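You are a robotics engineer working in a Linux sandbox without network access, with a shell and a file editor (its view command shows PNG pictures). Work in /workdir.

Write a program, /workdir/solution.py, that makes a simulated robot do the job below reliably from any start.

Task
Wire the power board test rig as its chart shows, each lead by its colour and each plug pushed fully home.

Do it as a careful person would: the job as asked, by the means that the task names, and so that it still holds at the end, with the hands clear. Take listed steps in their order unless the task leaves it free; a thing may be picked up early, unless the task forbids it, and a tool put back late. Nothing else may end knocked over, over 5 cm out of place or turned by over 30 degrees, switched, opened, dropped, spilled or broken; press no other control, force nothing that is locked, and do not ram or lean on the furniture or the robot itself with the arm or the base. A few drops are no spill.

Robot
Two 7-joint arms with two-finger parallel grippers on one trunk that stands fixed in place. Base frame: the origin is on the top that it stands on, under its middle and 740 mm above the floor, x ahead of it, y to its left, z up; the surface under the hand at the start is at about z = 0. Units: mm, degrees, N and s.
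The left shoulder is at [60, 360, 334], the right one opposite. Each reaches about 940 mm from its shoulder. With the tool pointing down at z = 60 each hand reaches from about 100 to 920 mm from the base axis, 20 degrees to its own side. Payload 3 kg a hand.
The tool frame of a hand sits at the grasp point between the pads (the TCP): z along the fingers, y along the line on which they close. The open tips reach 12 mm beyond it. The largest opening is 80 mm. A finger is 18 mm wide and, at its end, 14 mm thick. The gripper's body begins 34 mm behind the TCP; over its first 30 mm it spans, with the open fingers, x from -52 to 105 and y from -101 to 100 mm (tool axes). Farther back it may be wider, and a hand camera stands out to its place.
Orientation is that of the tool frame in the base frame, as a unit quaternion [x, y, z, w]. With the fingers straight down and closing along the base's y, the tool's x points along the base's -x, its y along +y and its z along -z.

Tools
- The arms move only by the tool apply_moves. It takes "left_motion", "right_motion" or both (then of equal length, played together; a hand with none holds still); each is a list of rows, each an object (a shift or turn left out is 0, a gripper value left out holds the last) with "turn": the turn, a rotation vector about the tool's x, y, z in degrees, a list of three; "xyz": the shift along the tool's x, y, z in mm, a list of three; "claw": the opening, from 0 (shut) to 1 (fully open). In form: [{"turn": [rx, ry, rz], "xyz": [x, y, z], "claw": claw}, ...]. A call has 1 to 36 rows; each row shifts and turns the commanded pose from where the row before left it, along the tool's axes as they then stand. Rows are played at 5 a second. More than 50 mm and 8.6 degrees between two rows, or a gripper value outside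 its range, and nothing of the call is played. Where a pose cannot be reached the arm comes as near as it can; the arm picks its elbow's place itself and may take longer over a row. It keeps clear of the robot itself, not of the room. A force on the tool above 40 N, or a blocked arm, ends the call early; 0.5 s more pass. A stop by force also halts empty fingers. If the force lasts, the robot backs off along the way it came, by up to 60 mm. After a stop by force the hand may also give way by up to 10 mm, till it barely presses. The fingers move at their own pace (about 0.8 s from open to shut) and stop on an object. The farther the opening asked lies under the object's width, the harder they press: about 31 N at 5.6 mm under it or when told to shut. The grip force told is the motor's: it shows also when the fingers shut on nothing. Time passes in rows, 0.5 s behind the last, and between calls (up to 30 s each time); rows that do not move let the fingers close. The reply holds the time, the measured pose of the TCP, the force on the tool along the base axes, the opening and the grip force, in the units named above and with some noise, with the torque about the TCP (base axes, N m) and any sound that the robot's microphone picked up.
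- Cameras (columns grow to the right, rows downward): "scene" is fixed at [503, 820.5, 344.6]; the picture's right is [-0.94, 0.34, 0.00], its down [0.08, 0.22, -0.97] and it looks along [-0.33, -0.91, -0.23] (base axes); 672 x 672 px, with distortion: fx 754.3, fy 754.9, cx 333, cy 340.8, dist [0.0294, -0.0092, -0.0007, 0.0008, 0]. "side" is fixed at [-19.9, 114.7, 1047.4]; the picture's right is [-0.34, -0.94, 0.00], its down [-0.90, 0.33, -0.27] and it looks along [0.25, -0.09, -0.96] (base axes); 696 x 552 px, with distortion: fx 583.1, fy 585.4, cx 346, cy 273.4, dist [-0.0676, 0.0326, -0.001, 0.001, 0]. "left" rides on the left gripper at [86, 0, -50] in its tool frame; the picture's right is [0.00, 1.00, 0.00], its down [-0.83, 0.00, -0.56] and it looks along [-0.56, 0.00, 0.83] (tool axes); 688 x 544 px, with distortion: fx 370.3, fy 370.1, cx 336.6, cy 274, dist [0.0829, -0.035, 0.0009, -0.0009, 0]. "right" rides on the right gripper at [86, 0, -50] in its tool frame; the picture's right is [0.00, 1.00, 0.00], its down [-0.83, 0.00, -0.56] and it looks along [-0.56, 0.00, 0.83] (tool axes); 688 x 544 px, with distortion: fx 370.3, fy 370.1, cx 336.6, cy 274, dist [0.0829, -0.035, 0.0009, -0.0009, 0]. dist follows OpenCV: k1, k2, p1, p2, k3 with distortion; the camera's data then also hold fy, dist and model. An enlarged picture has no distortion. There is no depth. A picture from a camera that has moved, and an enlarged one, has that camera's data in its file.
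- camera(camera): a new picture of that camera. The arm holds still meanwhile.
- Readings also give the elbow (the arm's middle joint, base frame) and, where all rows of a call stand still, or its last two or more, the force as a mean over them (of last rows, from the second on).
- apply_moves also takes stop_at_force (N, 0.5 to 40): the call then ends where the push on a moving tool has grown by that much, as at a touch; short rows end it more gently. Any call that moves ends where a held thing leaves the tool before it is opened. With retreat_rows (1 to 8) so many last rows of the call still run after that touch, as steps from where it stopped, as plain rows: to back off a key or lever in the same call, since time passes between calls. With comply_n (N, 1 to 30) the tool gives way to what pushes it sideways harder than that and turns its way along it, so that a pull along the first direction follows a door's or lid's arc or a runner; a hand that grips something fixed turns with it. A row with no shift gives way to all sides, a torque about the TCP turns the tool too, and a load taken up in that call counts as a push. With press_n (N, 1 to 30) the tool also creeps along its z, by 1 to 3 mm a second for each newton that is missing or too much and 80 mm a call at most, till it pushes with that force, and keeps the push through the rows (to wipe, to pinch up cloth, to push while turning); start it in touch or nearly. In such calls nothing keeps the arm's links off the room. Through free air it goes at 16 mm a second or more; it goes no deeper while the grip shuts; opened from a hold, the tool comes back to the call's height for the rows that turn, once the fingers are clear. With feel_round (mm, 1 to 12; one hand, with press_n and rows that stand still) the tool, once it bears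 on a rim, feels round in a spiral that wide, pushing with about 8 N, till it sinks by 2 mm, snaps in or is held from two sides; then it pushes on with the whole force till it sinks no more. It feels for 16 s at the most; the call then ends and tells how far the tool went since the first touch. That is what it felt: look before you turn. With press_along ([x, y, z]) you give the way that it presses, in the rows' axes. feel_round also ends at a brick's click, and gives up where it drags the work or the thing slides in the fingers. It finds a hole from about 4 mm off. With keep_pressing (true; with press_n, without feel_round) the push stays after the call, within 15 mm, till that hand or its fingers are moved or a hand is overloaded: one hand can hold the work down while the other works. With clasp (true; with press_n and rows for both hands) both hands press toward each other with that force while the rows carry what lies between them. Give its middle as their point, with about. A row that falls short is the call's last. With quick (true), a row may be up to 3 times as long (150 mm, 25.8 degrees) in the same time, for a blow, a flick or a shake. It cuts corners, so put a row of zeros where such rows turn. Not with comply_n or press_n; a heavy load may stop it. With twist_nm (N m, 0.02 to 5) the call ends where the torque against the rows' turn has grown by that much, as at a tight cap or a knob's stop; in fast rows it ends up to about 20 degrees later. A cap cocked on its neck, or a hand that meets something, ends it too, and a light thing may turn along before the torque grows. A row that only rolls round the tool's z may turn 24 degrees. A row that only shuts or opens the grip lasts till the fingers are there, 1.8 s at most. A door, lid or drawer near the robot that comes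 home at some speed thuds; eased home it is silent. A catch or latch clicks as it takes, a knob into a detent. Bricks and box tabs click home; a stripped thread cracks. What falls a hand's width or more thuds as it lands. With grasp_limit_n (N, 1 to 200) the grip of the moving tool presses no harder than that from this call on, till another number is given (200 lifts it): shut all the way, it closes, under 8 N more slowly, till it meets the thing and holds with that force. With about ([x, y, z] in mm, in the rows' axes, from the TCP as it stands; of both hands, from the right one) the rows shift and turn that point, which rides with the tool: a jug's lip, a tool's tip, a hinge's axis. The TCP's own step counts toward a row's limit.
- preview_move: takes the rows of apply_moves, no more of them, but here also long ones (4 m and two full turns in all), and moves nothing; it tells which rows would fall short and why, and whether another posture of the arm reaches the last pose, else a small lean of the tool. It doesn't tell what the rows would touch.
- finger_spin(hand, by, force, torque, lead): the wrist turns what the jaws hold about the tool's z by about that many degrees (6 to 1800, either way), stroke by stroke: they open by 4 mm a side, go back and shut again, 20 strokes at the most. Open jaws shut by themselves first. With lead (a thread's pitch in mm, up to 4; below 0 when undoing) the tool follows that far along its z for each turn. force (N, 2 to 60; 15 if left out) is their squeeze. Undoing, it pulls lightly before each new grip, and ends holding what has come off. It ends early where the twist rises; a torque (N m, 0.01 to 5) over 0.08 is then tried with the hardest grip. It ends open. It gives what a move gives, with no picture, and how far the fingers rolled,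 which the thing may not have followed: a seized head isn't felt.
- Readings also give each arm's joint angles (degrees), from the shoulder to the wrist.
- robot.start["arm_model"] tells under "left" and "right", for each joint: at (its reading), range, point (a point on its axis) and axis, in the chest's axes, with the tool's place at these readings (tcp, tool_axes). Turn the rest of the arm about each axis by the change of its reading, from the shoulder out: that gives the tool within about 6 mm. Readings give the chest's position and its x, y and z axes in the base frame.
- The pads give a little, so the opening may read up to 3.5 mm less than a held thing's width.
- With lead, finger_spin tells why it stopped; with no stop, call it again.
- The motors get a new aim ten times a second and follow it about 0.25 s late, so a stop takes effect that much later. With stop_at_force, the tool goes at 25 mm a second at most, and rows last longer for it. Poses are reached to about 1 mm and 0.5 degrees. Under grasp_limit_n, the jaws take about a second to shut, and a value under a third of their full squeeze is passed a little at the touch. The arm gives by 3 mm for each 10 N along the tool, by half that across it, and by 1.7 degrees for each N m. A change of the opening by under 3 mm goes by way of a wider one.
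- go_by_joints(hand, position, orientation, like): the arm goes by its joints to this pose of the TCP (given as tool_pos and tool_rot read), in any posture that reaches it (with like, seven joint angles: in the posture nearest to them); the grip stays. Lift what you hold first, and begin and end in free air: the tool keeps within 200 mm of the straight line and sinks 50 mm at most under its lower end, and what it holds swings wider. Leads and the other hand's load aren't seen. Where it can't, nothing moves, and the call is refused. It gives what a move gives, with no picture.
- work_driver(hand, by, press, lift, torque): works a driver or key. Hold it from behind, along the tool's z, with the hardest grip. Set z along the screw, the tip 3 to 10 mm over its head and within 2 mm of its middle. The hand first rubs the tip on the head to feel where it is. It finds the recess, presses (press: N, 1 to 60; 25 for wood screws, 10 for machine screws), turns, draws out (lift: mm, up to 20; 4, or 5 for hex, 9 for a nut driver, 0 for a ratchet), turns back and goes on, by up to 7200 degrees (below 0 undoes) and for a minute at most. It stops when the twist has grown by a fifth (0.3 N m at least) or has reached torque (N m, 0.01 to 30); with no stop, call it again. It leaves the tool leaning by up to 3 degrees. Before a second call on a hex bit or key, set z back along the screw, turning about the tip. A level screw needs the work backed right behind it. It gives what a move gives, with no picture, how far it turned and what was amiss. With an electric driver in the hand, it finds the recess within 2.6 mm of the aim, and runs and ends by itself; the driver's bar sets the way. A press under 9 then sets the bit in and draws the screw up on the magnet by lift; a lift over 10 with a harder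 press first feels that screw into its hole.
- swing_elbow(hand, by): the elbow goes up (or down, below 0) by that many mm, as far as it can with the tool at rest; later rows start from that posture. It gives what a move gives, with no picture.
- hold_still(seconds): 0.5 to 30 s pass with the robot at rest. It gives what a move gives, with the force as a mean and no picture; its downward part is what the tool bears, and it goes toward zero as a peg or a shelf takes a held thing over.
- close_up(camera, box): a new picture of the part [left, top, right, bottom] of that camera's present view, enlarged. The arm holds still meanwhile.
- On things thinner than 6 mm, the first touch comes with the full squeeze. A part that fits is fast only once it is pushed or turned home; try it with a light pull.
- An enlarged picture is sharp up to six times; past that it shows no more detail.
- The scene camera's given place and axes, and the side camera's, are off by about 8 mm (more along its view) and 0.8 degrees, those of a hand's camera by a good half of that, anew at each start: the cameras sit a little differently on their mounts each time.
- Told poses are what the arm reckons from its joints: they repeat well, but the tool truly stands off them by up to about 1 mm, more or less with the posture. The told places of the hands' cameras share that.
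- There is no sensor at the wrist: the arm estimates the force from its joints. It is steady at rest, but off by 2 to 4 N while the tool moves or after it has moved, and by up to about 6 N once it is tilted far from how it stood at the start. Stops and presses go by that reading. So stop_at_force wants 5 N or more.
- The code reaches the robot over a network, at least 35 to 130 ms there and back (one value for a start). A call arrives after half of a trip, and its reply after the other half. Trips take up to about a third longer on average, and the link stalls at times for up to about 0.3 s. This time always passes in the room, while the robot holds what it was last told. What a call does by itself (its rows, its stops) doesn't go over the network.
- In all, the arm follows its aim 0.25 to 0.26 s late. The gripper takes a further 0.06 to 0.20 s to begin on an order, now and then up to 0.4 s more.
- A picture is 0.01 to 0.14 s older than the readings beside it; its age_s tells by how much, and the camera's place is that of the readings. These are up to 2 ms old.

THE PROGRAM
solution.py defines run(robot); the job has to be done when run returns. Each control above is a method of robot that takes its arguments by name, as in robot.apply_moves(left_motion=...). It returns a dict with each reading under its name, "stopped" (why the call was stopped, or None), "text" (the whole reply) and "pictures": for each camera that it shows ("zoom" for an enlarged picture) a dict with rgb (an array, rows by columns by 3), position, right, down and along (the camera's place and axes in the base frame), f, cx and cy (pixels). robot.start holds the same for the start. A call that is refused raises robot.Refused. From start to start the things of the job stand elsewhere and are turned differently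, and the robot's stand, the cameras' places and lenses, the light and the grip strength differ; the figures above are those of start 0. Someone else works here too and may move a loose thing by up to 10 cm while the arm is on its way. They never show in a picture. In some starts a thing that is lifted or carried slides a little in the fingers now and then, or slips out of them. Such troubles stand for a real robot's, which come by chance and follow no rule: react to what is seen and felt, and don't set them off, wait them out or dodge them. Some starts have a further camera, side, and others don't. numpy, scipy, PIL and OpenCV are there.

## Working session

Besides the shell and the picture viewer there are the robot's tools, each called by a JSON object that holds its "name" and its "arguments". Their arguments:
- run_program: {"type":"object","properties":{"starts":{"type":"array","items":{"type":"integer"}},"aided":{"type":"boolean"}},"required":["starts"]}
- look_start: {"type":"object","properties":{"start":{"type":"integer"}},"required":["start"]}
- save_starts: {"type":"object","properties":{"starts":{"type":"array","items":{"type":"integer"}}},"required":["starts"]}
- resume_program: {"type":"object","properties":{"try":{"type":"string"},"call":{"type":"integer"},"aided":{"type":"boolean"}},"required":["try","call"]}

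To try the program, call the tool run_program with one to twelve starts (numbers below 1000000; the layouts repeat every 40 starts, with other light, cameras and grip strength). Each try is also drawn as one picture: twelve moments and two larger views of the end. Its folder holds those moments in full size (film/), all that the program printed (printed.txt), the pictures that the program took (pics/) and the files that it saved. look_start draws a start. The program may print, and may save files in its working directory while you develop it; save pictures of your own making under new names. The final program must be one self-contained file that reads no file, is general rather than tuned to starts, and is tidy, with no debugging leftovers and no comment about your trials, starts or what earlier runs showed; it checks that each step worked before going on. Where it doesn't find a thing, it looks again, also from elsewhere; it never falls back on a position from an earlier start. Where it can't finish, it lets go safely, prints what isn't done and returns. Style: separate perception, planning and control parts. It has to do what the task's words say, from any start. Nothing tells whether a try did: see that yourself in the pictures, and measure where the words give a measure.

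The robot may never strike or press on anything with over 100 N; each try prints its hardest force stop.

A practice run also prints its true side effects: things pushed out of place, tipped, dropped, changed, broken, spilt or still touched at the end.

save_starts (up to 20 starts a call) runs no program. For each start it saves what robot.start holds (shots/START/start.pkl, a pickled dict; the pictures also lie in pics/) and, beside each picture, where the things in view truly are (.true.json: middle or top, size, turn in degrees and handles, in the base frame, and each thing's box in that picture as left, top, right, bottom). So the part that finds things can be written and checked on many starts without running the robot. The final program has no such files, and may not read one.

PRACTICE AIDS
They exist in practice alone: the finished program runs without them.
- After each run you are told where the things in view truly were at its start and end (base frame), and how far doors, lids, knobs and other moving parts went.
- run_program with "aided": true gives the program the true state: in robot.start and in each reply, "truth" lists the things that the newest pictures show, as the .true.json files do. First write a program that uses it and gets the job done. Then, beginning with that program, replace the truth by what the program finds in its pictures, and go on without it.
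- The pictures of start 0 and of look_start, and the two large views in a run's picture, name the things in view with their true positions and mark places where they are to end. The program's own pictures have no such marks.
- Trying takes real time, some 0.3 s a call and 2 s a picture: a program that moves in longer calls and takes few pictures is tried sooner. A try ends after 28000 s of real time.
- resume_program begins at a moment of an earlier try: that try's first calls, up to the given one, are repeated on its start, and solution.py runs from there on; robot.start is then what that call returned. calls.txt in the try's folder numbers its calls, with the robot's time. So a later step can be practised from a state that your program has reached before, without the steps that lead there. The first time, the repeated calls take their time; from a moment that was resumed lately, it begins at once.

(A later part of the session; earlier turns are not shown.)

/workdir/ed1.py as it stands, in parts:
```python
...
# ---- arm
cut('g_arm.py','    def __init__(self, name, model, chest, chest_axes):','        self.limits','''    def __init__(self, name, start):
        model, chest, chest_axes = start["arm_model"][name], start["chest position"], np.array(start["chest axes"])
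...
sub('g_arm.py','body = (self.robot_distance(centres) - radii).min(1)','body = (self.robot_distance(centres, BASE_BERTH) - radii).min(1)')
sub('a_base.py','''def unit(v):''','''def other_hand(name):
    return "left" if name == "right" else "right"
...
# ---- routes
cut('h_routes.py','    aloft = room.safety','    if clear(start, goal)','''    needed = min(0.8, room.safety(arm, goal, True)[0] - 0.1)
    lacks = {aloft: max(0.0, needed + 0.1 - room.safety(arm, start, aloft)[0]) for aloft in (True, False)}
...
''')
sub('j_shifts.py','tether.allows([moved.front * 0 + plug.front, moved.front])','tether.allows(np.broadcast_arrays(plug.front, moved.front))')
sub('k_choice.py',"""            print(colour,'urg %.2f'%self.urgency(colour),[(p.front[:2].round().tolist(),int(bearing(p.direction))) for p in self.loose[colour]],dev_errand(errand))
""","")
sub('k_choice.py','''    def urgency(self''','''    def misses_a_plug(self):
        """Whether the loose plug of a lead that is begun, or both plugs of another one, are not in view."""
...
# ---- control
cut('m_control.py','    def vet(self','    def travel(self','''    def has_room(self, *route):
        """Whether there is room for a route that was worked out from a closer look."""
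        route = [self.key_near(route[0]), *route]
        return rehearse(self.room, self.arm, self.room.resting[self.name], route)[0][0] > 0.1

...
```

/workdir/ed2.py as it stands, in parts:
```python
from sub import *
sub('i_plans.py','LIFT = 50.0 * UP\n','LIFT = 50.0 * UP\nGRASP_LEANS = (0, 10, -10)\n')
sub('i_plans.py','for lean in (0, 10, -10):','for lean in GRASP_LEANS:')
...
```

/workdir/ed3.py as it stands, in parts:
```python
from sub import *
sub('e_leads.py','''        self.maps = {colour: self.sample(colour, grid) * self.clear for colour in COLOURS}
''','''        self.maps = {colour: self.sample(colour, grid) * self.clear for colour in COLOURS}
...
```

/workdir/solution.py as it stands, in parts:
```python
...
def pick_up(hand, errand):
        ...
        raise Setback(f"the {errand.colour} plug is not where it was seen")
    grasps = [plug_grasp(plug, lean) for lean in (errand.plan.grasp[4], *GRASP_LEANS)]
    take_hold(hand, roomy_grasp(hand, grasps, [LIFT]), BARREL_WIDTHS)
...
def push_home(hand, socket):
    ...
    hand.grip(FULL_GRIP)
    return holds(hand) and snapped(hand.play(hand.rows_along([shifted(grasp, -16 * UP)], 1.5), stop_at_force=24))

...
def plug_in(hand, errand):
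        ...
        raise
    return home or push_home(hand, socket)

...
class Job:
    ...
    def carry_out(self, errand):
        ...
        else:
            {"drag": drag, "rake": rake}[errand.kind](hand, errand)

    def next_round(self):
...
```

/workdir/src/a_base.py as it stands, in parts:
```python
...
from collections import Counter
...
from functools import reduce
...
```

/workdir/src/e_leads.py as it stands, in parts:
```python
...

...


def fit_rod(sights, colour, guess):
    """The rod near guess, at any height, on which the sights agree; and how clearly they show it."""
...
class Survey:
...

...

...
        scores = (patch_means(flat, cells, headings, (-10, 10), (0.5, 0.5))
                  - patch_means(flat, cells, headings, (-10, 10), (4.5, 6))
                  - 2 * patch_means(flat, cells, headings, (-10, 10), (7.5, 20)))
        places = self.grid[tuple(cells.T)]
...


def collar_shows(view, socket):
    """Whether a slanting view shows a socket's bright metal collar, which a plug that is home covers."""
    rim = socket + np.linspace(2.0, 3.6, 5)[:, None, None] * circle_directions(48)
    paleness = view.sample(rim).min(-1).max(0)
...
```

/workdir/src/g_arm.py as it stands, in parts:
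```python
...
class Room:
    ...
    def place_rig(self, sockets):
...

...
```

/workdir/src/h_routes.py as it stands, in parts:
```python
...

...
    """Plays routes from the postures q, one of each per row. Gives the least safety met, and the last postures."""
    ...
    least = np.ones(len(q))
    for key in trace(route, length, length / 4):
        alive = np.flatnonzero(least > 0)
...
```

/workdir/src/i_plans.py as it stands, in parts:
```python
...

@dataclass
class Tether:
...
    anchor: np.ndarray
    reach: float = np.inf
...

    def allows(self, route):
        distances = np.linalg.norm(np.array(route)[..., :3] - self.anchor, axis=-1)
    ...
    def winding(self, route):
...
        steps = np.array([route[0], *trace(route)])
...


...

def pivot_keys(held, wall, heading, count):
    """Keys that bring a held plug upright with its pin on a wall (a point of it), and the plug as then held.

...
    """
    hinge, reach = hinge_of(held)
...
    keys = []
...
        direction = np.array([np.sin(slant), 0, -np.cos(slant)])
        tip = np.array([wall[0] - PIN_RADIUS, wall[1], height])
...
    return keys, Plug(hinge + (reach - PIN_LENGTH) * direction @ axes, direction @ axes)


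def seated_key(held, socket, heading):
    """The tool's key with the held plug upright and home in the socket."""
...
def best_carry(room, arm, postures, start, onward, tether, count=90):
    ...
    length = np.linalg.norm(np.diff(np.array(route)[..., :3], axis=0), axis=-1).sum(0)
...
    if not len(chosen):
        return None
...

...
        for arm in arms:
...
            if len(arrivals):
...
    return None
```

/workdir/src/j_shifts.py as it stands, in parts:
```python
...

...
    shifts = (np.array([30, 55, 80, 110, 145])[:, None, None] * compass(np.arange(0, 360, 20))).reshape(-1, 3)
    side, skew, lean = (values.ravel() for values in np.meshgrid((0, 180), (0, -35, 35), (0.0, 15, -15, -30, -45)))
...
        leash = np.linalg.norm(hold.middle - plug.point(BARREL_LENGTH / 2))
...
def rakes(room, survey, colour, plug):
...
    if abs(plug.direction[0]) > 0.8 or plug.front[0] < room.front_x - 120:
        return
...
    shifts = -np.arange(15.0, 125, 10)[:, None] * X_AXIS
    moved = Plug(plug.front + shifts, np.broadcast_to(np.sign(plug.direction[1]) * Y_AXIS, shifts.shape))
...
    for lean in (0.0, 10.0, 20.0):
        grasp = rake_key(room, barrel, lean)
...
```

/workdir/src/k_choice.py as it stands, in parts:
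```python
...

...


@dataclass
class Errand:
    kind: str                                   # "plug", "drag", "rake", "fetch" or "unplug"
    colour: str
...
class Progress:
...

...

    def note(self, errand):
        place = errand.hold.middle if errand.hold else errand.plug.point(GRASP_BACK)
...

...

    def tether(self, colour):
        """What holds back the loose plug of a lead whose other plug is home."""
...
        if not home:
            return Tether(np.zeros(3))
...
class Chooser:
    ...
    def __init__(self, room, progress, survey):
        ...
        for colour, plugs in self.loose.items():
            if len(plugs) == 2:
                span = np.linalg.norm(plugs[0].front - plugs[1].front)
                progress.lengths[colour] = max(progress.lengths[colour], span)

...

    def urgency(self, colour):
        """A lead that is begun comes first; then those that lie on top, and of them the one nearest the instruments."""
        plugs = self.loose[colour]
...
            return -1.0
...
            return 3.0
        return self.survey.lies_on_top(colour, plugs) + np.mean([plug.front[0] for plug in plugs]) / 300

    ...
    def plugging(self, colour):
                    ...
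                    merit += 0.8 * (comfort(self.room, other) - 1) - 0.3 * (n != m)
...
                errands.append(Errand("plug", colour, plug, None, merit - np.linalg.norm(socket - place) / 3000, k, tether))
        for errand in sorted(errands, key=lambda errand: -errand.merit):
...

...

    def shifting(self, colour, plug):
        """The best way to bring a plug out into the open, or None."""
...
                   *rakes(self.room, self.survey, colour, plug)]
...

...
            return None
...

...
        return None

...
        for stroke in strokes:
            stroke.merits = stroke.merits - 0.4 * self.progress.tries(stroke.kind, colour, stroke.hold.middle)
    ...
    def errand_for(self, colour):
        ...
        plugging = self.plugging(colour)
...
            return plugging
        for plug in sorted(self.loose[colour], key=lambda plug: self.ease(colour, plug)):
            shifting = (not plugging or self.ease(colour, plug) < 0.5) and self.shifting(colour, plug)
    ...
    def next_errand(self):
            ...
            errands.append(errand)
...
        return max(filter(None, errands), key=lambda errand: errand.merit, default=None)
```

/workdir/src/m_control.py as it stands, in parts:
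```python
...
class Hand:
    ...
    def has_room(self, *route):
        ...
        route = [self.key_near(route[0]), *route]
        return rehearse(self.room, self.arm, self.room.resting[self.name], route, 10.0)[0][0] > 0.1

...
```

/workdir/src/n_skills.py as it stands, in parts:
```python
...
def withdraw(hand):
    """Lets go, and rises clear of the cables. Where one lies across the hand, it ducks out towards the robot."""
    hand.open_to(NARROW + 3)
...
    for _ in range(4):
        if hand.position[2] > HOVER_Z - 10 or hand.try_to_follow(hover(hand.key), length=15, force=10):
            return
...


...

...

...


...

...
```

View /workdir/v/a.png

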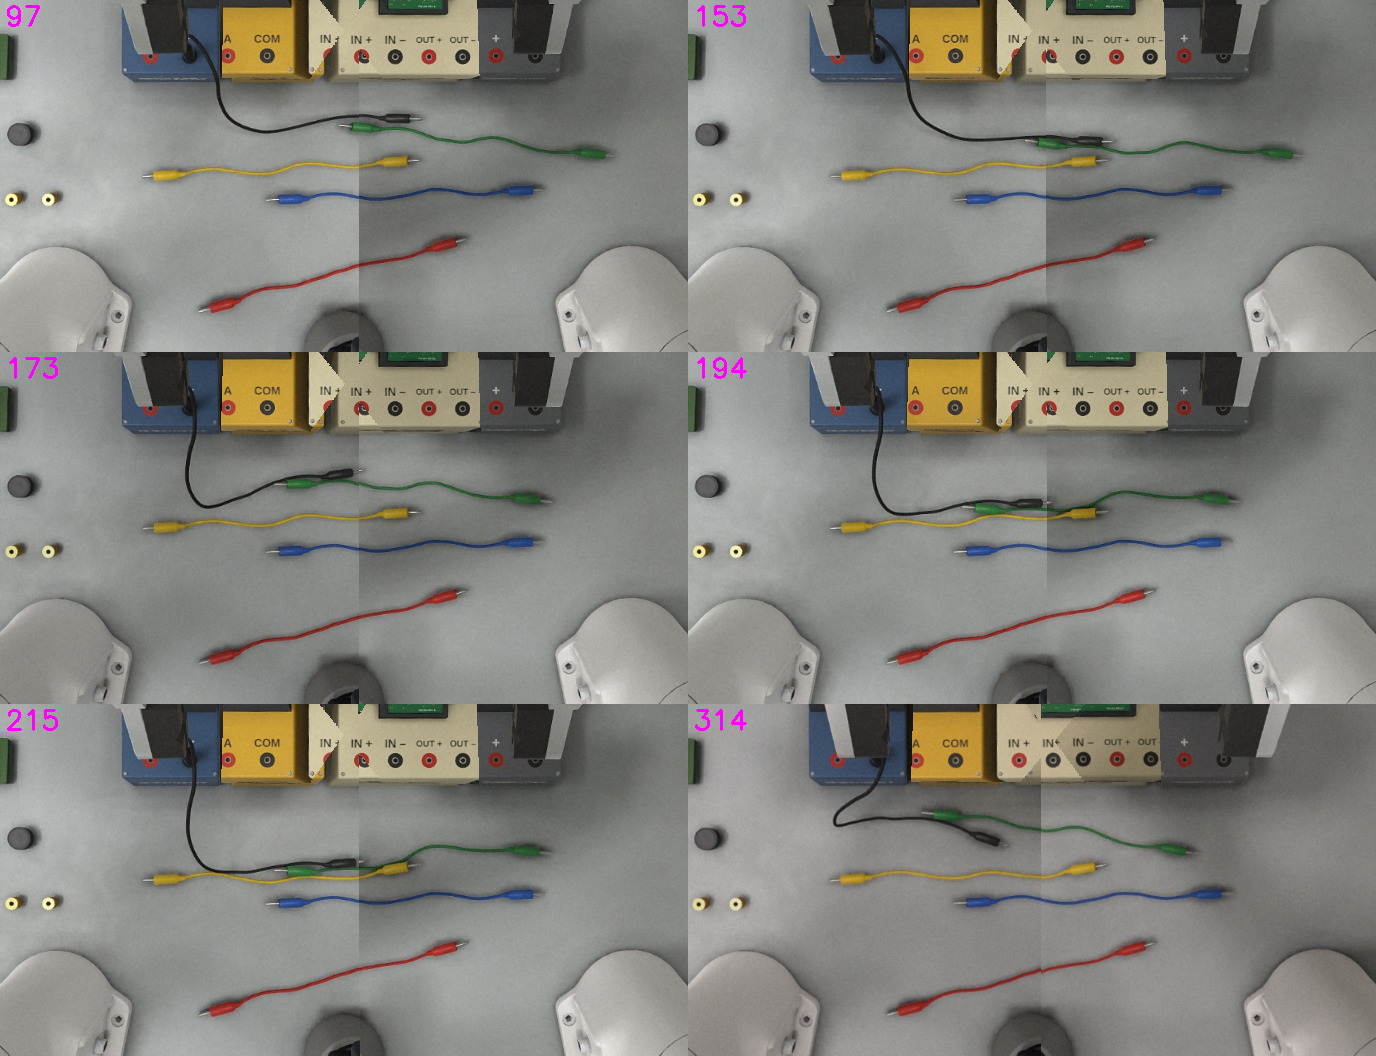

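```bash
cd /workdir && grep -c "0.12" src/e_leads.py; cat > ed4.py <<'E'
from sub import *
sub('g_arm.py','''        self.row_x, self.left_y, self.right_y = sockets[:, 0].mean(), sockets[0, 1] + 33, sockets[-1, 1] - 31''',
'''        self.row_x, self.left_y, self.right_y = sockets[:, 0].mean(), sockets[:, 1].max() + 33, sockets[:, 1].min() - 31''')
sub('h_routes.py','def rehearse(room, arm, q, route):','def rehearse(room, arm, q, route, length=35.0):')
sub('h_routes.py','trace(route, 35.0, 9.0)','trace(route, length, length / 4)')
sub('m_control.py','self.room.resting[self.name], route)[0][0] > 0.1','self.room.resting[self.name], route, 10.0)[0][0] > 0.1')
# ---- survey
cut('e_leads.py','    def holds(self','\n\ndef collar_shows','''    def curl(self, colour, plug, anchor):
        """How far the cable curls round a plug, anticlockwise, from the way it leaves to the anchor that it runs to."""
        middle, leaves = plug.point(BARREL_LENGTH / 2), bearing(-plug.direction)
        offsets = self.grid[self.trail(colour, plug, 16)] - middle
        angles = wrapped(bearing(offsets[np.linalg.norm(offsets, axis=1) > 25]) - leaves)
        curl = wrapped(bearing(anchor - middle) - leaves)
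        short_way, long_way = (len(np.unique(angles[side * curl * angles > 30 * abs(curl)] // 15)) for side in (1, -1))
        return curl - 360 * np.sign(curl) * (abs(curl) > 75 and long_way > short_way + 1)

    def cable_holds(self, colour, shown):
        """The places, in a part of a colour's map, where the cable runs straight and alone."""
        flat, cells, headings = self.maps[colour], np.argwhere(shown), np.arange(0, 180, 10)
        scores = (patch_means(flat, cells, headings, (-10, 10), (0.5, 0.5))
                  - patch_means(flat, cells, headings, (-10, 10), (4.5, 6))
                  - 2 * patch_means(flat, cells, headings, (-10, 10), (7.5, 20)))
        places = self.grid[tuple(cells.T)]
        return [Rod(np.append(places[k, :2], CABLE_RADIUS), headings[scores[k].argmax()], CABLE_RADIUS)
                for k in spaced(places, scores.max(1), 0.45, 18)]
''')
sub('e_leads.py','''def fit_rod(''','''def barrel_of(plug):
    return Rod(plug.point(14), bearing(plug.direction), PLUG_RADIUS)


def fit_rod(''')
# ---- plans
cut('i_plans.py','    """Where a plug\'s cable runs to','    def allows','''    """Where a plug's cable runs to, how far from there the hand may take the plug, and how the cable curls."""
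    anchor: np.ndarray
    reach: float = np.inf
    curl: float = 0.0

''')
cut('i_plans.py','''        """The most that the cable''','\n\n@dataclass\nclass Plan','''        """How far the cable, which leaves on the camera's side, is wound round the fingers at each step."""
        steps = np.array([route[0], *trace(route)])
        winding = np.unwrap(bearing(self.anchor - steps[..., :3]), period=360, axis=0) - steps[..., 3]
        return np.abs(winding - winding[0] + self.curl)
''')
sub('i_plans.py','''    merit = -length / 2000 - np.maximum(tether.winding(route) - 140, 0) / 200
    chosen = np.flatnonzero(tether.allows(route))
''','''    winding = tether.winding(route)
    merit = -length / 2000 - np.maximum(winding.max(0) - 140, 0) / 200
    chosen = np.flatnonzero(tether.allows(route) & (winding[-1] < 190))
''')
cut('i_plans.py','def pivot_keys(','def seated_key','''def pivot_keys(held, wall, heading, count):
    """Keys that bring a held plug upright with its pin on a wall (a point of it), and the plug as then held.

    The pin has to meet the wall pointing a little downward.
    """
    hinge, reach = hinge_of(held)
    dip = np.degrees(np.arcsin(held.direction[2]))
    leans = np.linspace(WALL_LEAN + min(dip, 0), WALL_LEAN, count)
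    slants = np.radians(np.linspace(90 + leans[0] - dip, LAST_SLANT, count))
    keys = []
    for lean, slant, height in zip(leans, slants, np.linspace(22, 33, count)):
        axes = attitude(key_at(wall, heading, lean))
        direction = np.array([np.sin(slant), 0, -np.cos(slant)])
        tip = np.array([wall[0] - PIN_RADIUS, wall[1], height])
        keys.append(key_at(tip - (reach - PIN_RADIUS) * direction - axes @ hinge, heading, lean))
    return keys, Plug(hinge + (reach - PIN_LENGTH) * direction @ axes, direction @ axes)


''')
s=open('src/i_plans.py').read()
open('src/i_plans.py','w').write(s+'''

def plan_unplugging(room, socket, other_socket, arms):
    """A plan to pull out a plug and lay it down far from its lead's other socket, which stretches the lead; or None."""
    approach = revisit_keys(socket)
    pulled = shifted(approach[-1], 40 * UP)
    for y in sorted(np.linspace(-270, 270, 7), key=lambda y: -abs(y - other_socket[1])):
        down = key_at([room.front_x - 110, y, 50], *pulled[3:])
        onward = [pulled, shifted(pulled, -80 * X_AXIS), shifted(down, 40 * UP), down]
        for arm in arms:
            arrivals = arrivals_for(room, arm, [*approach, *onward, hover(down)])[0]
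            if len(arrivals):
                return Plan(arm.name, arrivals[0], approach, onward, 0.0)
    return None
''')
# ---- shifts
sub('j_shifts.py','''def drags(room, survey, colour, plug, tether):
    """The ways to drag a plug."""''','''def drags(room, survey, colour, plug, holds, tether):
    """The ways to drag a plug by one of some holds."""''')
sub('j_shifts.py','for hold in survey.holds(colour, plug):','for hold in holds:')
cut('j_shifts.py','''    """The ways to rake''','    for lean in (0.0, 10.0','''    """The ways to rake a plug that lies along the instruments away from them. What it meets is swept along."""
    if abs(plug.direction[0]) > 0.8 or plug.front[0] < room.front_x - 120:
        return
    barrel = barrel_of(plug)
    shifts = -np.arange(15.0, 125, 10)[:, None] * X_AXIS
    moved = Plug(plug.front + shifts, np.broadcast_to(np.sign(plug.direction[1]) * Y_AXIS, shifts.shape))
    swept = np.maximum.accumulate(survey.hindrance(colour, moved.point(GRASP_BACK), bearing(moved.direction)))
    merits = comfort(room, moved) - swept.clip(max=1) * (0.4 + 0.5 * max(comfort(room, plug), 0)) + shifts[:, 0] / 400
''')
# ---- choice
sub('k_choice.py','''# "plug", "drag", "rake" or "unplug"''','''# "plug", "drag", "rake", "fetch" or "unplug"''')
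sub('k_choice.py','''    def note(self, errand):''','''    def taken(self, colour):
        return [k for k in self.wiring[colour] if k in self.seated]

    def note(self, errand):''')
sub('k_choice.py','''    def tether(self, colour):''','''    def count(self, kind, colour):
        return sum((kind, colour) == past[:2] for past in self.tried)

    def tether(self, colour):''')
sub('k_choice.py','''        home = [k for k in self.wiring[colour] if k in self.seated]
''','''        home = self.taken(colour)
''')
sub('k_choice.py','''                errands.append(Errand("plug"''','''                tether.curl = self.survey.curl(colour, plug, tether.anchor)
                errands.append(Errand("plug"''')
cut('k_choice.py','    def shifting(self','        for stroke in strokes:','''    def holds(self, colour, plug, shown):
        """Places on the cable to drag a plug by. Near a socket the cable rises from the table."""
        taken = self.progress.sockets[self.progress.taken(colour)]
        return [hold for hold in self.survey.cable_holds(colour, shown)
                if 45 < np.linalg.norm(hold.middle - plug.front) < 240
                and np.all(np.linalg.norm(taken - hold.middle, axis=1) > 140)]

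    def shifting(self, colour, plug):
        """The best way to bring a plug out into the open, or None."""
        holds = [barrel_of(plug), *self.holds(colour, plug, self.survey.trail(colour, plug, 16))]
        strokes = [*drags(self.room, self.survey, colour, plug, holds, self.progress.tether(colour)),
                   *rakes(self.room, self.survey, colour, plug)]
        return self.best_stroke(colour, plug, strokes)

    def fetching(self, colour):
        """The best way to drag out a plug that is not in view and may lie on an instrument, or None."""
        shown = self.survey.maps[colour] > 0.45
        if not shown.any():
            return None
        socket = min(self.progress.sockets[self.progress.free(colour)],
                     key=lambda socket: np.linalg.norm(self.survey.grid[shown] - socket, axis=1).min())
        plug = Plug(np.append(socket[:2] + (20, 0), PLUG_RADIUS), X_AXIS)
        strokes = drags(self.room, self.survey, colour, plug, self.holds(colour, plug, shown), self.progress.tether(colour))
        errand = self.best_stroke(colour, plug, list(strokes))
        return errand and replace(errand, kind="fetch", merit=0.2 - 0.25 * self.progress.count("fetch", colour))

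    def unplugging(self, colour):
        """The last resort for a lead that is begun: to take it out and lay it on the table afresh; or None."""
        for k in self.progress.taken(colour):
            socket, other = self.progress.sockets[[k, self.progress.free(colour)[0]]]
            plan = plan_unplugging(self.room, socket, other, self.arms_for("unplug", colour, socket))
            merit = -0.1 - 0.25 * self.progress.count("unplug", colour)
            return plan and Errand("unplug", colour, Plug(socket, -UP), plan, merit, k)
        return None

    def best_stroke(self, colour, plug, strokes):
''')
sub('k_choice.py','''        return max(filter(None, errands), key=lambda errand: errand.merit, default=None)''','''        errands += [self.fetching(colour) for colour in self.loose if not self.all_in_view(colour)]
        errands += [self.unplugging(colour) for colour in self.loose]
        return max(filter(None, errands), key=lambda errand: errand.merit, default=None)''')
cut('k_choice.py','    def misses_a_plug','    def urgency','''    def all_in_view(self, colour):
        return len(self.loose[colour]) == len(self.progress.free(colour))

''')
cut('k_choice.py','''        if len(self.progress.free(colour)) == 1:''','''        return self.survey.lies''','''        if not self.all_in_view(colour):
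            return -1.0
        if len(plugs) == 1:
            return 3.0
''')
sub('k_choice.py','''                if len(plugs) == 2:
                    tether =''','''                if not self.all_in_view(colour):
                    merit -= 0.9
                if len(plugs) == 2:
                    tether =''')
sub('k_choice.py','''        if plugging and plugging.merit > 0.55:
            return plugging
''','''        if plugging and (plugging.merit > 0.55 or not self.all_in_view(colour)):
            return plugging
''')
sub('k_choice.py','errand.merit > 0.3:','errand.merit > FAIR_MERIT:')
sub('k_choice.py','''@dataclass
class Errand''','''FAIR_MERIT = 0.3                                # an errand under this waits while there is a better one


@dataclass
class Errand''')
sub('a_base.py','from dataclasses import dataclass','from dataclasses import dataclass, replace')
# ---- job
cut('p_job.py','        sights = []\n','    def looks_home','''        sights, errand = [], None
        for viewings in (TABLE_VIEWS, FURTHER_VIEWS):
            sights += self.look_over_table(hand, viewings)
            errand = sights and Chooser(self.room, self.progress, Survey(sights)).next_errand()
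            if errand and errand.merit > FAIR_MERIT:
                break
        if not errand:
            raise Setback("no loose plug can be got at")
        return errand

''')
sub('p_job.py','''        else:
            {"drag": drag, "rake": rake}[errand.kind](hand, errand)''','''        elif errand.kind == "unplug":
            attempt(unplug, hand, errand.plan)
            self.check(errand.socket)
        elif errand.kind == "rake":
            rake(hand, errand)
        else:
            drag(hand, errand)''')
# ---- skills
sub('n_skills.py','''    if hand.position[2] > seated[2] + PIN_LENGTH - 5 and not snapped(reply):''','''    if not snapped(reply) and not -11 < hand.position[2] - seated[2] < PIN_LENGTH - 5:''')
sub('n_skills.py','''    return holds(hand) and snapped(hand.play(''','''    if hand.opening < BARREL_WIDTHS[0]:
        return False
    return snapped(hand.play(''')
sub('n_skills.py','''    return home or push_home(hand, socket)''','''    return push_home(hand, socket) or home''')
sub('n_skills.py','''    grasps = [plug_grasp(plug, lean) for lean in (errand.plan.grasp[4], *GRASP_LEANS)]''','''    lean, rise = errand.plan.grasp[4], np.degrees(np.arcsin(plug.direction[2]))
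    grasps = [plug_grasp(plug, lean) for lean in (lean + max(rise, 0), lean, *GRASP_LEANS)]''')
cut('n_skills.py','def push_again(',None,'''def revisit(hand, posture, approach):
    """Brings the open fingers round a plug that stands in a socket, from the front."""
    hand.open_to(NARROW + 3)
    hand.travel(posture)
    hand.follow(*approach[1:], length=8, stop_at_force=SNAG)


def push_again(hand, socket):
    """Pushes down the plug in a socket; tells whether there is one."""
    approach = revisit_keys(socket)
    arrivals = arrivals_for(hand.room, hand.arm, approach)[0]
    if not len(arrivals):
        raise Setback(f"the {hand.name} hand cannot get at that socket")
    revisit(hand, arrivals[0], approach)
    return push_home(hand, socket) or hand.opening > BARREL_WIDTHS[0]


def unplug(hand, plan):
    revisit(hand, plan.posture, plan.approach)
    hand.grip(FULL_GRIP)
    make_sure_of_hold(hand, (BARREL_WIDTHS[0], NARROW))
    hand.follow(plan.onward[0], length=4)
    hand.try_to_follow(*plan.onward[1:-1], length=10, force=SNAG)
    hand.try_to_follow(shifted(hand.key, (plan.onward[-1][2] - hand.position[2]) * UP), length=5, force=6)
''')
cut('n_skills.py','        aside = shifted(hand.key, -35','\n\n# ---- Moving a plug','''        slack = shifted(hand.key, -min(20, hand.position[2] - lowest) * UP)
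        aside = shifted(slack, -35 * X_AXIS)
        hand.try_to_follow(*([slack, aside] if hand.room.tool_safety(aside) > SAFE else [slack]), length=8, force=12)
''')
sub('n_skills.py','''    hand.open_to(NARROW + 3)
    for _ in range(4):''','''    hand.open_to(NARROW + 3)
    lowest = hand.position[2] + 12
    for _ in range(4):''')
E
python3 ed4.py && python3 - <<'E'
from sub import *
# the wall is approached at the lean with which the pivot begins
print(open('/workdir/src/i_plans.py').read().split('def plugging_keys')[1][:520])
E
rm -f v/a.png; python3 sv.py 023_start12 183 204 225 650 703 760 860
```

```text
1
(held, socket):
    """The keys from above the wall to the socket and out again, in outline."""
    pivot, upright = pivot_keys(held, socket - WALL_TO_SOCKET * X_AXIS, WALL_HEADING, 3)
    seated = seated_key(upright, socket, WALL_HEADING)
    before = shifted(pivot[0], -14 * X_AXIS)
    return [shifted(before, 35 * UP), before, *pivot, *socket_route(pivot[-1], seated), seated, hover(seated)]


def plan_plugging(room, plug, socket, tether, arms):
    """The best plan to take a lying plug to a socket by way of the w
173 black (290,-12,-80 comfort 1.00 hind 0.64) tether 338
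    P plug left m 0.33/0.76 plug [290. -12.] s 5 at [286.  10.  13. 100.   0.] to [287. -43.  71. 180. -10.]
    N plug left m 0.33/0.76 plug [290. -12.] s 5 at [286.  10.  13. 100.   0.] to [287. -43.  71. 180. -10.]
194 black (250,-13,-90 comfort 1.00 hind 1.11) tether 338
    P plug left m -0.15/0.77 plug [250. -14.] s 5 at [250.   9.  13.  90.   0.] to [287. -43.  71. 180. -10.]
    N drag right m 0.57/0.57 plug [250. -14.] s None at [244. 107.  14. 110.  15.] to [263. 215.  20. 110.  15.]
215 black (240,-16,-90 comfort 1.00 hind 0.85) tether 338
    P plug left m 0.10/0.76 plug [240. -16.] s 5 at [240.   6.  13.  90.   0.] to [287. -43.  71. 180. -10.]
    N drag right m 0.42/0.42 plug [240. -16.] s None at [235.  89.  12. 100.   0.] to [249. 168.  18. 100.   0.]
638 red (184,64,-130 comfort 1.00 hind 0.01) tether 230
    P None
    N drag right m 0.95/0.95 plug [184.  65.] s None at [ 193.   75.   12. -130.    0.] to [ 216.   56.   18. -130.    0.]
693 red (331,142,20 comfort 0.40 hind 0.37) tether 230
    P None
    N drag right m 0.86/0.86 plug [332. 143.] s None at [306.  98.  12.   0.   0.] to [264. 133.  18.   0.   0.]
750 red (182,46,130 comfort 0.70 hind 0.22) tether 230
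    P plug left m 0.72/0.58 plug [183.  46.] s 2 at [197.  29.  13. -50.   0.] to [287. 111.  71. 180. -10.]
    N plug left m 0.72/0.58 plug [183.  46.] s 2 at [197.  29.  13. -50.   0.] to [287. 111.  71. 180. -10.]
851 red (166,12,180 comfort 1.00 hind 0.09) tether 230
    P plug right m 0.81/0.68 plug [166.  13.] s 0 at [189.  12.  13.  -0.   0.] to [ 287.  233.   71. -180.  -10.]
    N plug right m 0.81/0.68 plug [166.  13.] s 0 at [189.  12.  13.  -0.   0.] to [ 287.  233.   71. -180.  -10.]
```

```bash
cd /workdir && ls && cat mk.sh e2.py && wc -l src/*.py dev.py
```

```text
dev.py
ds.py
e1.py
e2.py
e3.py
ed1.py
ed2.py
ed3.py
ed4.py
ft.py
geo.py
kin.py
lg.sh
load.py
mem.txt
mk.sh
mont.py
pics
runs
shots
solution.py
src
src_019
start0
sub.py
sv.py
t.py
t2.py
t3.py
t4.py
t5.py
t6.py
t7.py
tr.py
truth.py
v
vw.py
xlib.py
#!/bin/bash
# mk.sh experiment.py [run call]
cd /workdir; cat src/[a-z]_*.py dev.py > solution.py
if [ -n "$2" ]; then echo "RESUME=('$2',$3)" >> solution.py; else echo "RESUME=None" >> solution.py; fi
cat $1 >> solution.py; python3 -c "import ast;ast.parse(open('solution.py').read())"; python3 -m pyflakes solution.py 2>/dev/null | head
MOST_ROUNDS=40
   66 src/a_base.py
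   88 src/b_view.py
   99 src/c_sockets.py
   47 src/d_things.py
  213 src/e_leads.py
  200 src/g_arm.py
  117 src/h_routes.py
  201 src/i_plans.py
  112 src/j_shifts.py
  189 src/k_choice.py
  135 src/m_control.py
  233 src/n_skills.py
  175 src/p_job.py
   95 dev.py
 1970 total
```

```bash
cd /workdir && ./mk.sh e2.py && cat src/a_base.py src/b_view.py src/c_sockets.py src/d_things.py
```

```text
"""Wires the power board test rig as its chart shows.

Lengths are in mm and angles in degrees; places are in the robot's base frame.
Parts: geometry, perception, planning, control, and the job itself.
"""
from collections import Counter
from dataclasses import dataclass, replace
from functools import reduce
from itertools import groupby

import cv2
import numpy as np
from scipy import ndimage
from scipy.optimize import least_squares, minimize
from scipy.spatial.transform import Rotation

# ======================================================================================
# Geometry
# ======================================================================================

X_AXIS, Y_AXIS, UP = np.eye(3)
HANDS = {"left": 1.0, "right": -1.0}            # the side (sign of y) of each arm

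# The hand camera in the tool frame; its axes are the columns right, down, along.
CAMERA_AT = np.array([86.0, 0.0, -50.0])
CAMERA_AXES = np.array([[0.0, -0.8265, -0.563], [1.0, 0.0, 0.0], [0.0, -0.563, 0.8265]])

# Sizes of the work.
SOCKET_COUNT = 10
PANEL_Z = 42.3                                  # height of the instruments' socket panels
WALL_TO_SOCKET = 19.5                           # from an instrument's front to its sockets
RING_RADIUS = 8.5                               # the coloured ring round a socket
PLUG_RADIUS, BARREL_LENGTH = 5.5, 30.0          # a plug's coloured barrel
PIN_RADIUS, PIN_LENGTH = 2.0, 16.0
CABLE_RADIUS = 2.2
ARCH_TOP = 190.0                                # how high the cable of a plugged lead may stand
BARREL_WIDTHS, CABLE_WIDTHS = (8.5, 12.8), (0.7, 8.0)       # what the opening reads on them


def other_hand(name):
    return "left" if name == "right" else "right"


def unit(v):
    v = np.asarray(v, float)
    return v / np.maximum(np.linalg.norm(v, axis=-1, keepdims=True), 1e-12)


def axes_from(z, x):
    """A frame with the given z axis and with its x axis as near to x as can be."""
    z = unit(z)
    x = unit(x - z * np.dot(x, z))
    return np.column_stack([x, np.cross(z, x), z])


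def compass(degrees):
    angle = np.radians(degrees)
    return np.stack([np.cos(angle), np.sin(angle), 0 * angle], -1)


def bearing(vector):
    return np.degrees(np.arctan2(vector[..., 1], vector[..., 0]))


def wrapped(degrees):
    return (degrees + 180) % 360 - 180


# ======================================================================================
# Perception
# ======================================================================================

class View:
    """A picture with its camera's pose, corrected by the calibration of that camera's mount."""

    def __init__(self, picture, mount=np.zeros(6)):
        self.image = np.asarray(picture["rgb"], np.float32)
        self.focal = np.array([picture["f"], picture.get("fy", picture["f"])], float)
        self.centre = np.array([picture["cx"], picture["cy"]], float)
        self.dist = np.asarray(picture.get("dist", np.zeros(5)), float)
        self.told_position = np.asarray(picture["position"], float)
        self.told_axes = Rotation.from_matrix(
            np.column_stack([picture["right"], picture["down"], picture["along"]])).as_matrix()
        self.set_mount(mount)

    def set_mount(self, mount):
        """mount: the camera's shift (mm) and turn (degrees) from its told pose, in its own axes."""
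        self.position = self.told_position + self.told_axes @ mount[:3]
        self.axes = self.told_axes @ Rotation.from_rotvec(np.radians(mount[3:])).as_matrix()

    def project(self, points):
        """Pixels of points; those behind the camera fall far outside the picture."""
        local = (np.asarray(points, float) - self.position) @ self.axes
        depth = np.maximum(local[..., 2], 1e-3)
        x, y = local[..., 0] / depth, local[..., 1] / depth
        k1, k2, p1, p2, k3 = self.dist
        r2 = np.minimum(x * x + y * y, 2.0)
        gain = 1 + r2 * (k1 + r2 * (k2 + r2 * k3))
        u = x * gain + 2 * p1 * x * y + p2 * (r2 + 2 * x * x)
        v = y * gain + p1 * (r2 + 2 * y * y) + 2 * p2 * x * y
        return np.clip(np.stack([u, v], -1) * self.focal + self.centre, -2e4, 2e4)

    def rays(self, pixels):
        pixels = np.asarray(pixels, float)
        matrix = np.array([[self.focal[0], 0, self.centre[0]], [0, self.focal[1], self.centre[1]], [0, 0, 1]])
        flat = cv2.undistortPoints(pixels.reshape(-1, 1, 2), matrix, self.dist).reshape(pixels.shape)
        return unit(np.concatenate([flat, np.ones_like(flat[..., :1])], -1) @ self.axes.T)

    def on_level(self, pixels, z):
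        rays = self.rays(pixels)
        return self.position + rays * (z - self.position[2]) / rays[..., 2:]

    def shows(self, points, border=2):
        pixels = self.project(points)
        size = np.array(self.image.shape[1::-1]) - 1
        return np.all((pixels >= border) & (pixels <= size - border), -1)

    def sample(self, points, image=None):
        """The picture, or an image made from it, at a two-dimensional array of points."""
        pixels = self.project(points).astype(np.float32)
        return cv2.remap(self.image if image is None else image, pixels[..., 0], pixels[..., 1], cv2.INTER_LINEAR,
                         borderMode=cv2.BORDER_REPLICATE)

    def behind_fingers(self, points):
        """Which points the hand's own fingers hide, when these are no more than a third open."""
        corners = np.array([(x, side * y, z) for x in (-13, 13) for side in (-1, 1) for y, z in ((29, 15), (42, -25))])
        pixels = self.project(self.told_position + (corners - CAMERA_AT) @ CAMERA_AXES @ self.told_axes.T)
        mask = np.zeros(self.image.shape[:2], np.float32)
        cv2.fillConvexPoly(mask, cv2.convexHull(pixels.astype(np.int32)), 1.0)
        return self.sample(points, mask) > 0


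def level_grid(x_range, y_range, z, step):
    x, y = np.meshgrid(np.arange(*x_range, step), np.arange(*y_range, step), indexing="ij")
    return np.stack([x, y, np.full_like(x, z)], -1)


def circle_directions(count):
    angles = np.arange(count) * 2 * np.pi / count
    return np.stack([np.cos(angles), np.sin(angles), np.zeros(count)], -1)


def peaks(score, spacing, least):
    """Indices of the local maxima over least, the best first."""
    found = np.argwhere((score == ndimage.maximum_filter(score, spacing)) & (score > least))
    return found[np.argsort(-score[tuple(found.T)])]


def peak_positions(profiles):
    """Where each row is greatest, between its samples."""
    best = np.clip(profiles.argmax(1), 1, profiles.shape[1] - 2)
    before, at, after = (profiles[np.arange(len(best)), best + k] for k in (-1, 0, 1))
    return best + np.clip(0.5 * (before - after) / np.minimum(before - 2 * at + after, -1e-9), -1, 1)


# ---- Sockets -------------------------------------------------------------------------

def disc_contrast(flat, radius, gap):
    """How clearly a disc of that radius (pixels) stands out all round, at each pixel."""
    steps = []
    for direction in circle_directions(12)[:, :2]:
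        inner, outer = (np.roll(flat, -np.round(direction * r).astype(int), (0, 1))
                        for r in (radius - gap, radius + gap))
        steps.append(outer - inner)
    steps = np.array(steps)
    return np.sort(np.sum(steps * unit(steps.mean(0)), -1), 0)[1]


def fit_ring(view, guess):
    """The middle of the socket ring near guess and the share of its rim seen, or None."""
    directions = circle_directions(48)
    middle = np.array(guess, float)
    radius = RING_RADIUS
    for reach in (3.5, 2.0):
        radii = np.arange(radius - reach, radius + reach + 0.01, 0.125)
        points = middle + directions[:, None] * radii[:, None]
        colours = view.sample(points)
        across = unit(np.median(colours[:, -1] - colours[:, 0], 0))
        slope = ndimage.gaussian_filter1d(colours @ across, 3, axis=1, order=1, mode="nearest")
        rim = np.interp(peak_positions(slope), np.arange(len(radii)), radii)
        usable = view.shows(points[:, -1]) & (slope.max(1) > 0.3 * np.median(slope.max(1)))
        design = np.column_stack([directions[:, :2], np.ones(len(rim))])
        good = usable
        for tolerance in (1.5, 0.8, 0.5, 0.35):
            if good.sum() < 16:
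                return None
            fit = np.linalg.lstsq(design[good], rim[good], rcond=None)[0]
            good = usable & (np.abs(design @ fit - rim) < tolerance)
        middle[:2] += fit[:2]
        radius = fit[2]
    return (middle, good.mean()) if abs(radius - RING_RADIUS) < 1.0 else None


def find_rings(view):
    """The middles of the free sockets that a view shows."""
    grid = level_grid((220.0, 480.0), (-480.0, 480.0), PANEL_Z, 0.8)
    flat = np.sqrt(cv2.GaussianBlur(view.sample(grid), (0, 0), 1.0))
    score = disc_contrast(flat, RING_RADIUS / 0.8, 2.4) * view.shows(grid, 12)
    rings = []
    for index in peaks(score, 15, 0.5)[:30]:
        ring = fit_ring(view, grid[tuple(index)])
        if ring and ring[1] > 0.75:
            rings.append(ring[0])
    rings = np.reshape(rings, (-1, 3))
    return rings[largest_row(rings)]


def largest_row(points):
    """Which points lie on the fullest straight row that runs across in front of the robot."""
    best = np.zeros(len(points), bool)
    for point in points:
        for slope in np.linspace(-0.2, 0.2, 21):
            near = np.abs(points[:, 0] - point[0] - slope * (points[:, 1] - point[1])) < 6
            if near.sum() > best.sum():
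                best = near
    return best & (best.sum() > 2)


def group_sightings(views):
    """For each socket, from left to right, its (view, pixel) in the views that show it."""
    groups = []
    for view in views:
        rings = find_rings(view)
        for ring in rings:
            near = [g for g in groups if np.linalg.norm(np.mean(g["places"], 0) - ring) < 17]
            if not near:
                groups.append({"places": [], "seen": []})
                near = groups[-1:]
            near[0]["places"].append(ring)
            near[0]["seen"].append((view, view.project(ring)))
    groups = [g for g in groups if len(g["seen"]) >= 2]
    groups.sort(key=lambda g: -g["places"][0][1])
    return [g["seen"] for g in groups]


def calibrate(views):
    """The camera's mount and the sockets' places that best explain the views, or None if a socket is missing."""
    sightings = group_sightings(views)
    if len(sightings) != SOCKET_COUNT:
        return None

    def misfit(unknowns):
        mount, sockets = unknowns[:6], unknowns[6:].reshape(-1, 3)
        for view in views:
            view.set_mount(mount)
        errors = [view.project(socket) - pixel for socket, seen in zip(sockets, sightings) for view, pixel in seen]
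        return np.concatenate([*errors, (sockets[:, 2] - PANEL_Z) * 0.3, mount * 0.02])

    guess = [np.mean([view.on_level(pixel, PANEL_Z) for view, pixel in seen], 0) for seen in sightings]
    fit = least_squares(misfit, np.concatenate([np.zeros(6), *guess]), loss="soft_l1", f_scale=0.4)
    if np.median(np.abs(misfit(fit.x))) > 0.6:
        return None
    return fit.x[:6], fit.x[6:].reshape(-1, 3)


# ---- Colours and the chart -----------------------------------------------------------

# The leads' colours, as multiples of a neutral grey in the same light.
TINTS = {"red": (1.12, 0.34, 0.31), "yellow": (1.33, 1.10, 0.28), "green": (0.39, 0.74, 0.43),
         "blue": (0.34, 0.53, 1.00)}
COLOURS = [*TINTS, "black"]


def chroma(tint):
    level = np.mean(tint, -1, keepdims=True)
    return (tint - level) / (level + 0.1)


def colour_shares(image, neutral, width):
    """How far each pixel has each of COLOURS, from 0 to 1. Black is what is dark and under width pixels wide."""
    tint = cv2.GaussianBlur(image, (0, 0), 0.7) / np.asarray(neutral, np.float32)
    typical = chroma(np.array(list(TINTS.values()), np.float32))
    along = chroma(tint) @ unit(typical).T.astype(np.float32)
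    shares = np.clip(along / np.linalg.norm(typical, axis=1) * 1.4 - 0.2, 0, 1) * (along == along.max(-1, keepdims=True))
    level = tint.mean(-1)
    size = 2 * int(width / 2) + 1
    ground = cv2.blur(cv2.morphologyEx(level, cv2.MORPH_CLOSE, np.ones((size, size), np.uint8)), (size, size))
    black = np.clip((0.65 - level / ground) / 0.22, 0, 1) * np.clip(1 - 2 * shares.max(-1), 0, 1)
    return np.dstack([shares, black]).astype(np.float32)


def read_chart(view, sockets):
    """For each colour, the two sockets that the chart joins with it; None if the chart can't be read.

    The chart draws the sockets in the rig's own order, and a line drops from each of them.
    """
    across, height = np.meshgrid(np.arange(380.0, -380.0, -1) + sockets[:, 1].mean(), np.arange(20.0, 220.0))
    sheet = view.sample(np.stack([sockets[:, 0].mean() + 140 + 0.31 * height, across, height], -1))
    paper = np.percentile(sheet[:80, 280:-280].reshape(-1, 3), 70, axis=0)
    shares = colour_shares(sheet, 0.8 * paper, 16)
    votes = Counter()
    for row in np.where(shares.max(-1) > 0.4, shares.argmax(-1), -1):
        runs = [(colour, len(list(run))) for colour, run in groupby(row) if colour >= 0]
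        lines = tuple(colour for colour, width in runs if 3 <= width <= 10)
        if sorted(lines) == sorted(2 * list(range(len(COLOURS)))):
            votes[lines] += 1
    if not votes or max(votes.values()) < 5:
        return None
    lines = np.array(max(votes, key=votes.get))
    return {colour: np.flatnonzero(lines == k).tolist() for k, colour in enumerate(COLOURS)}
```

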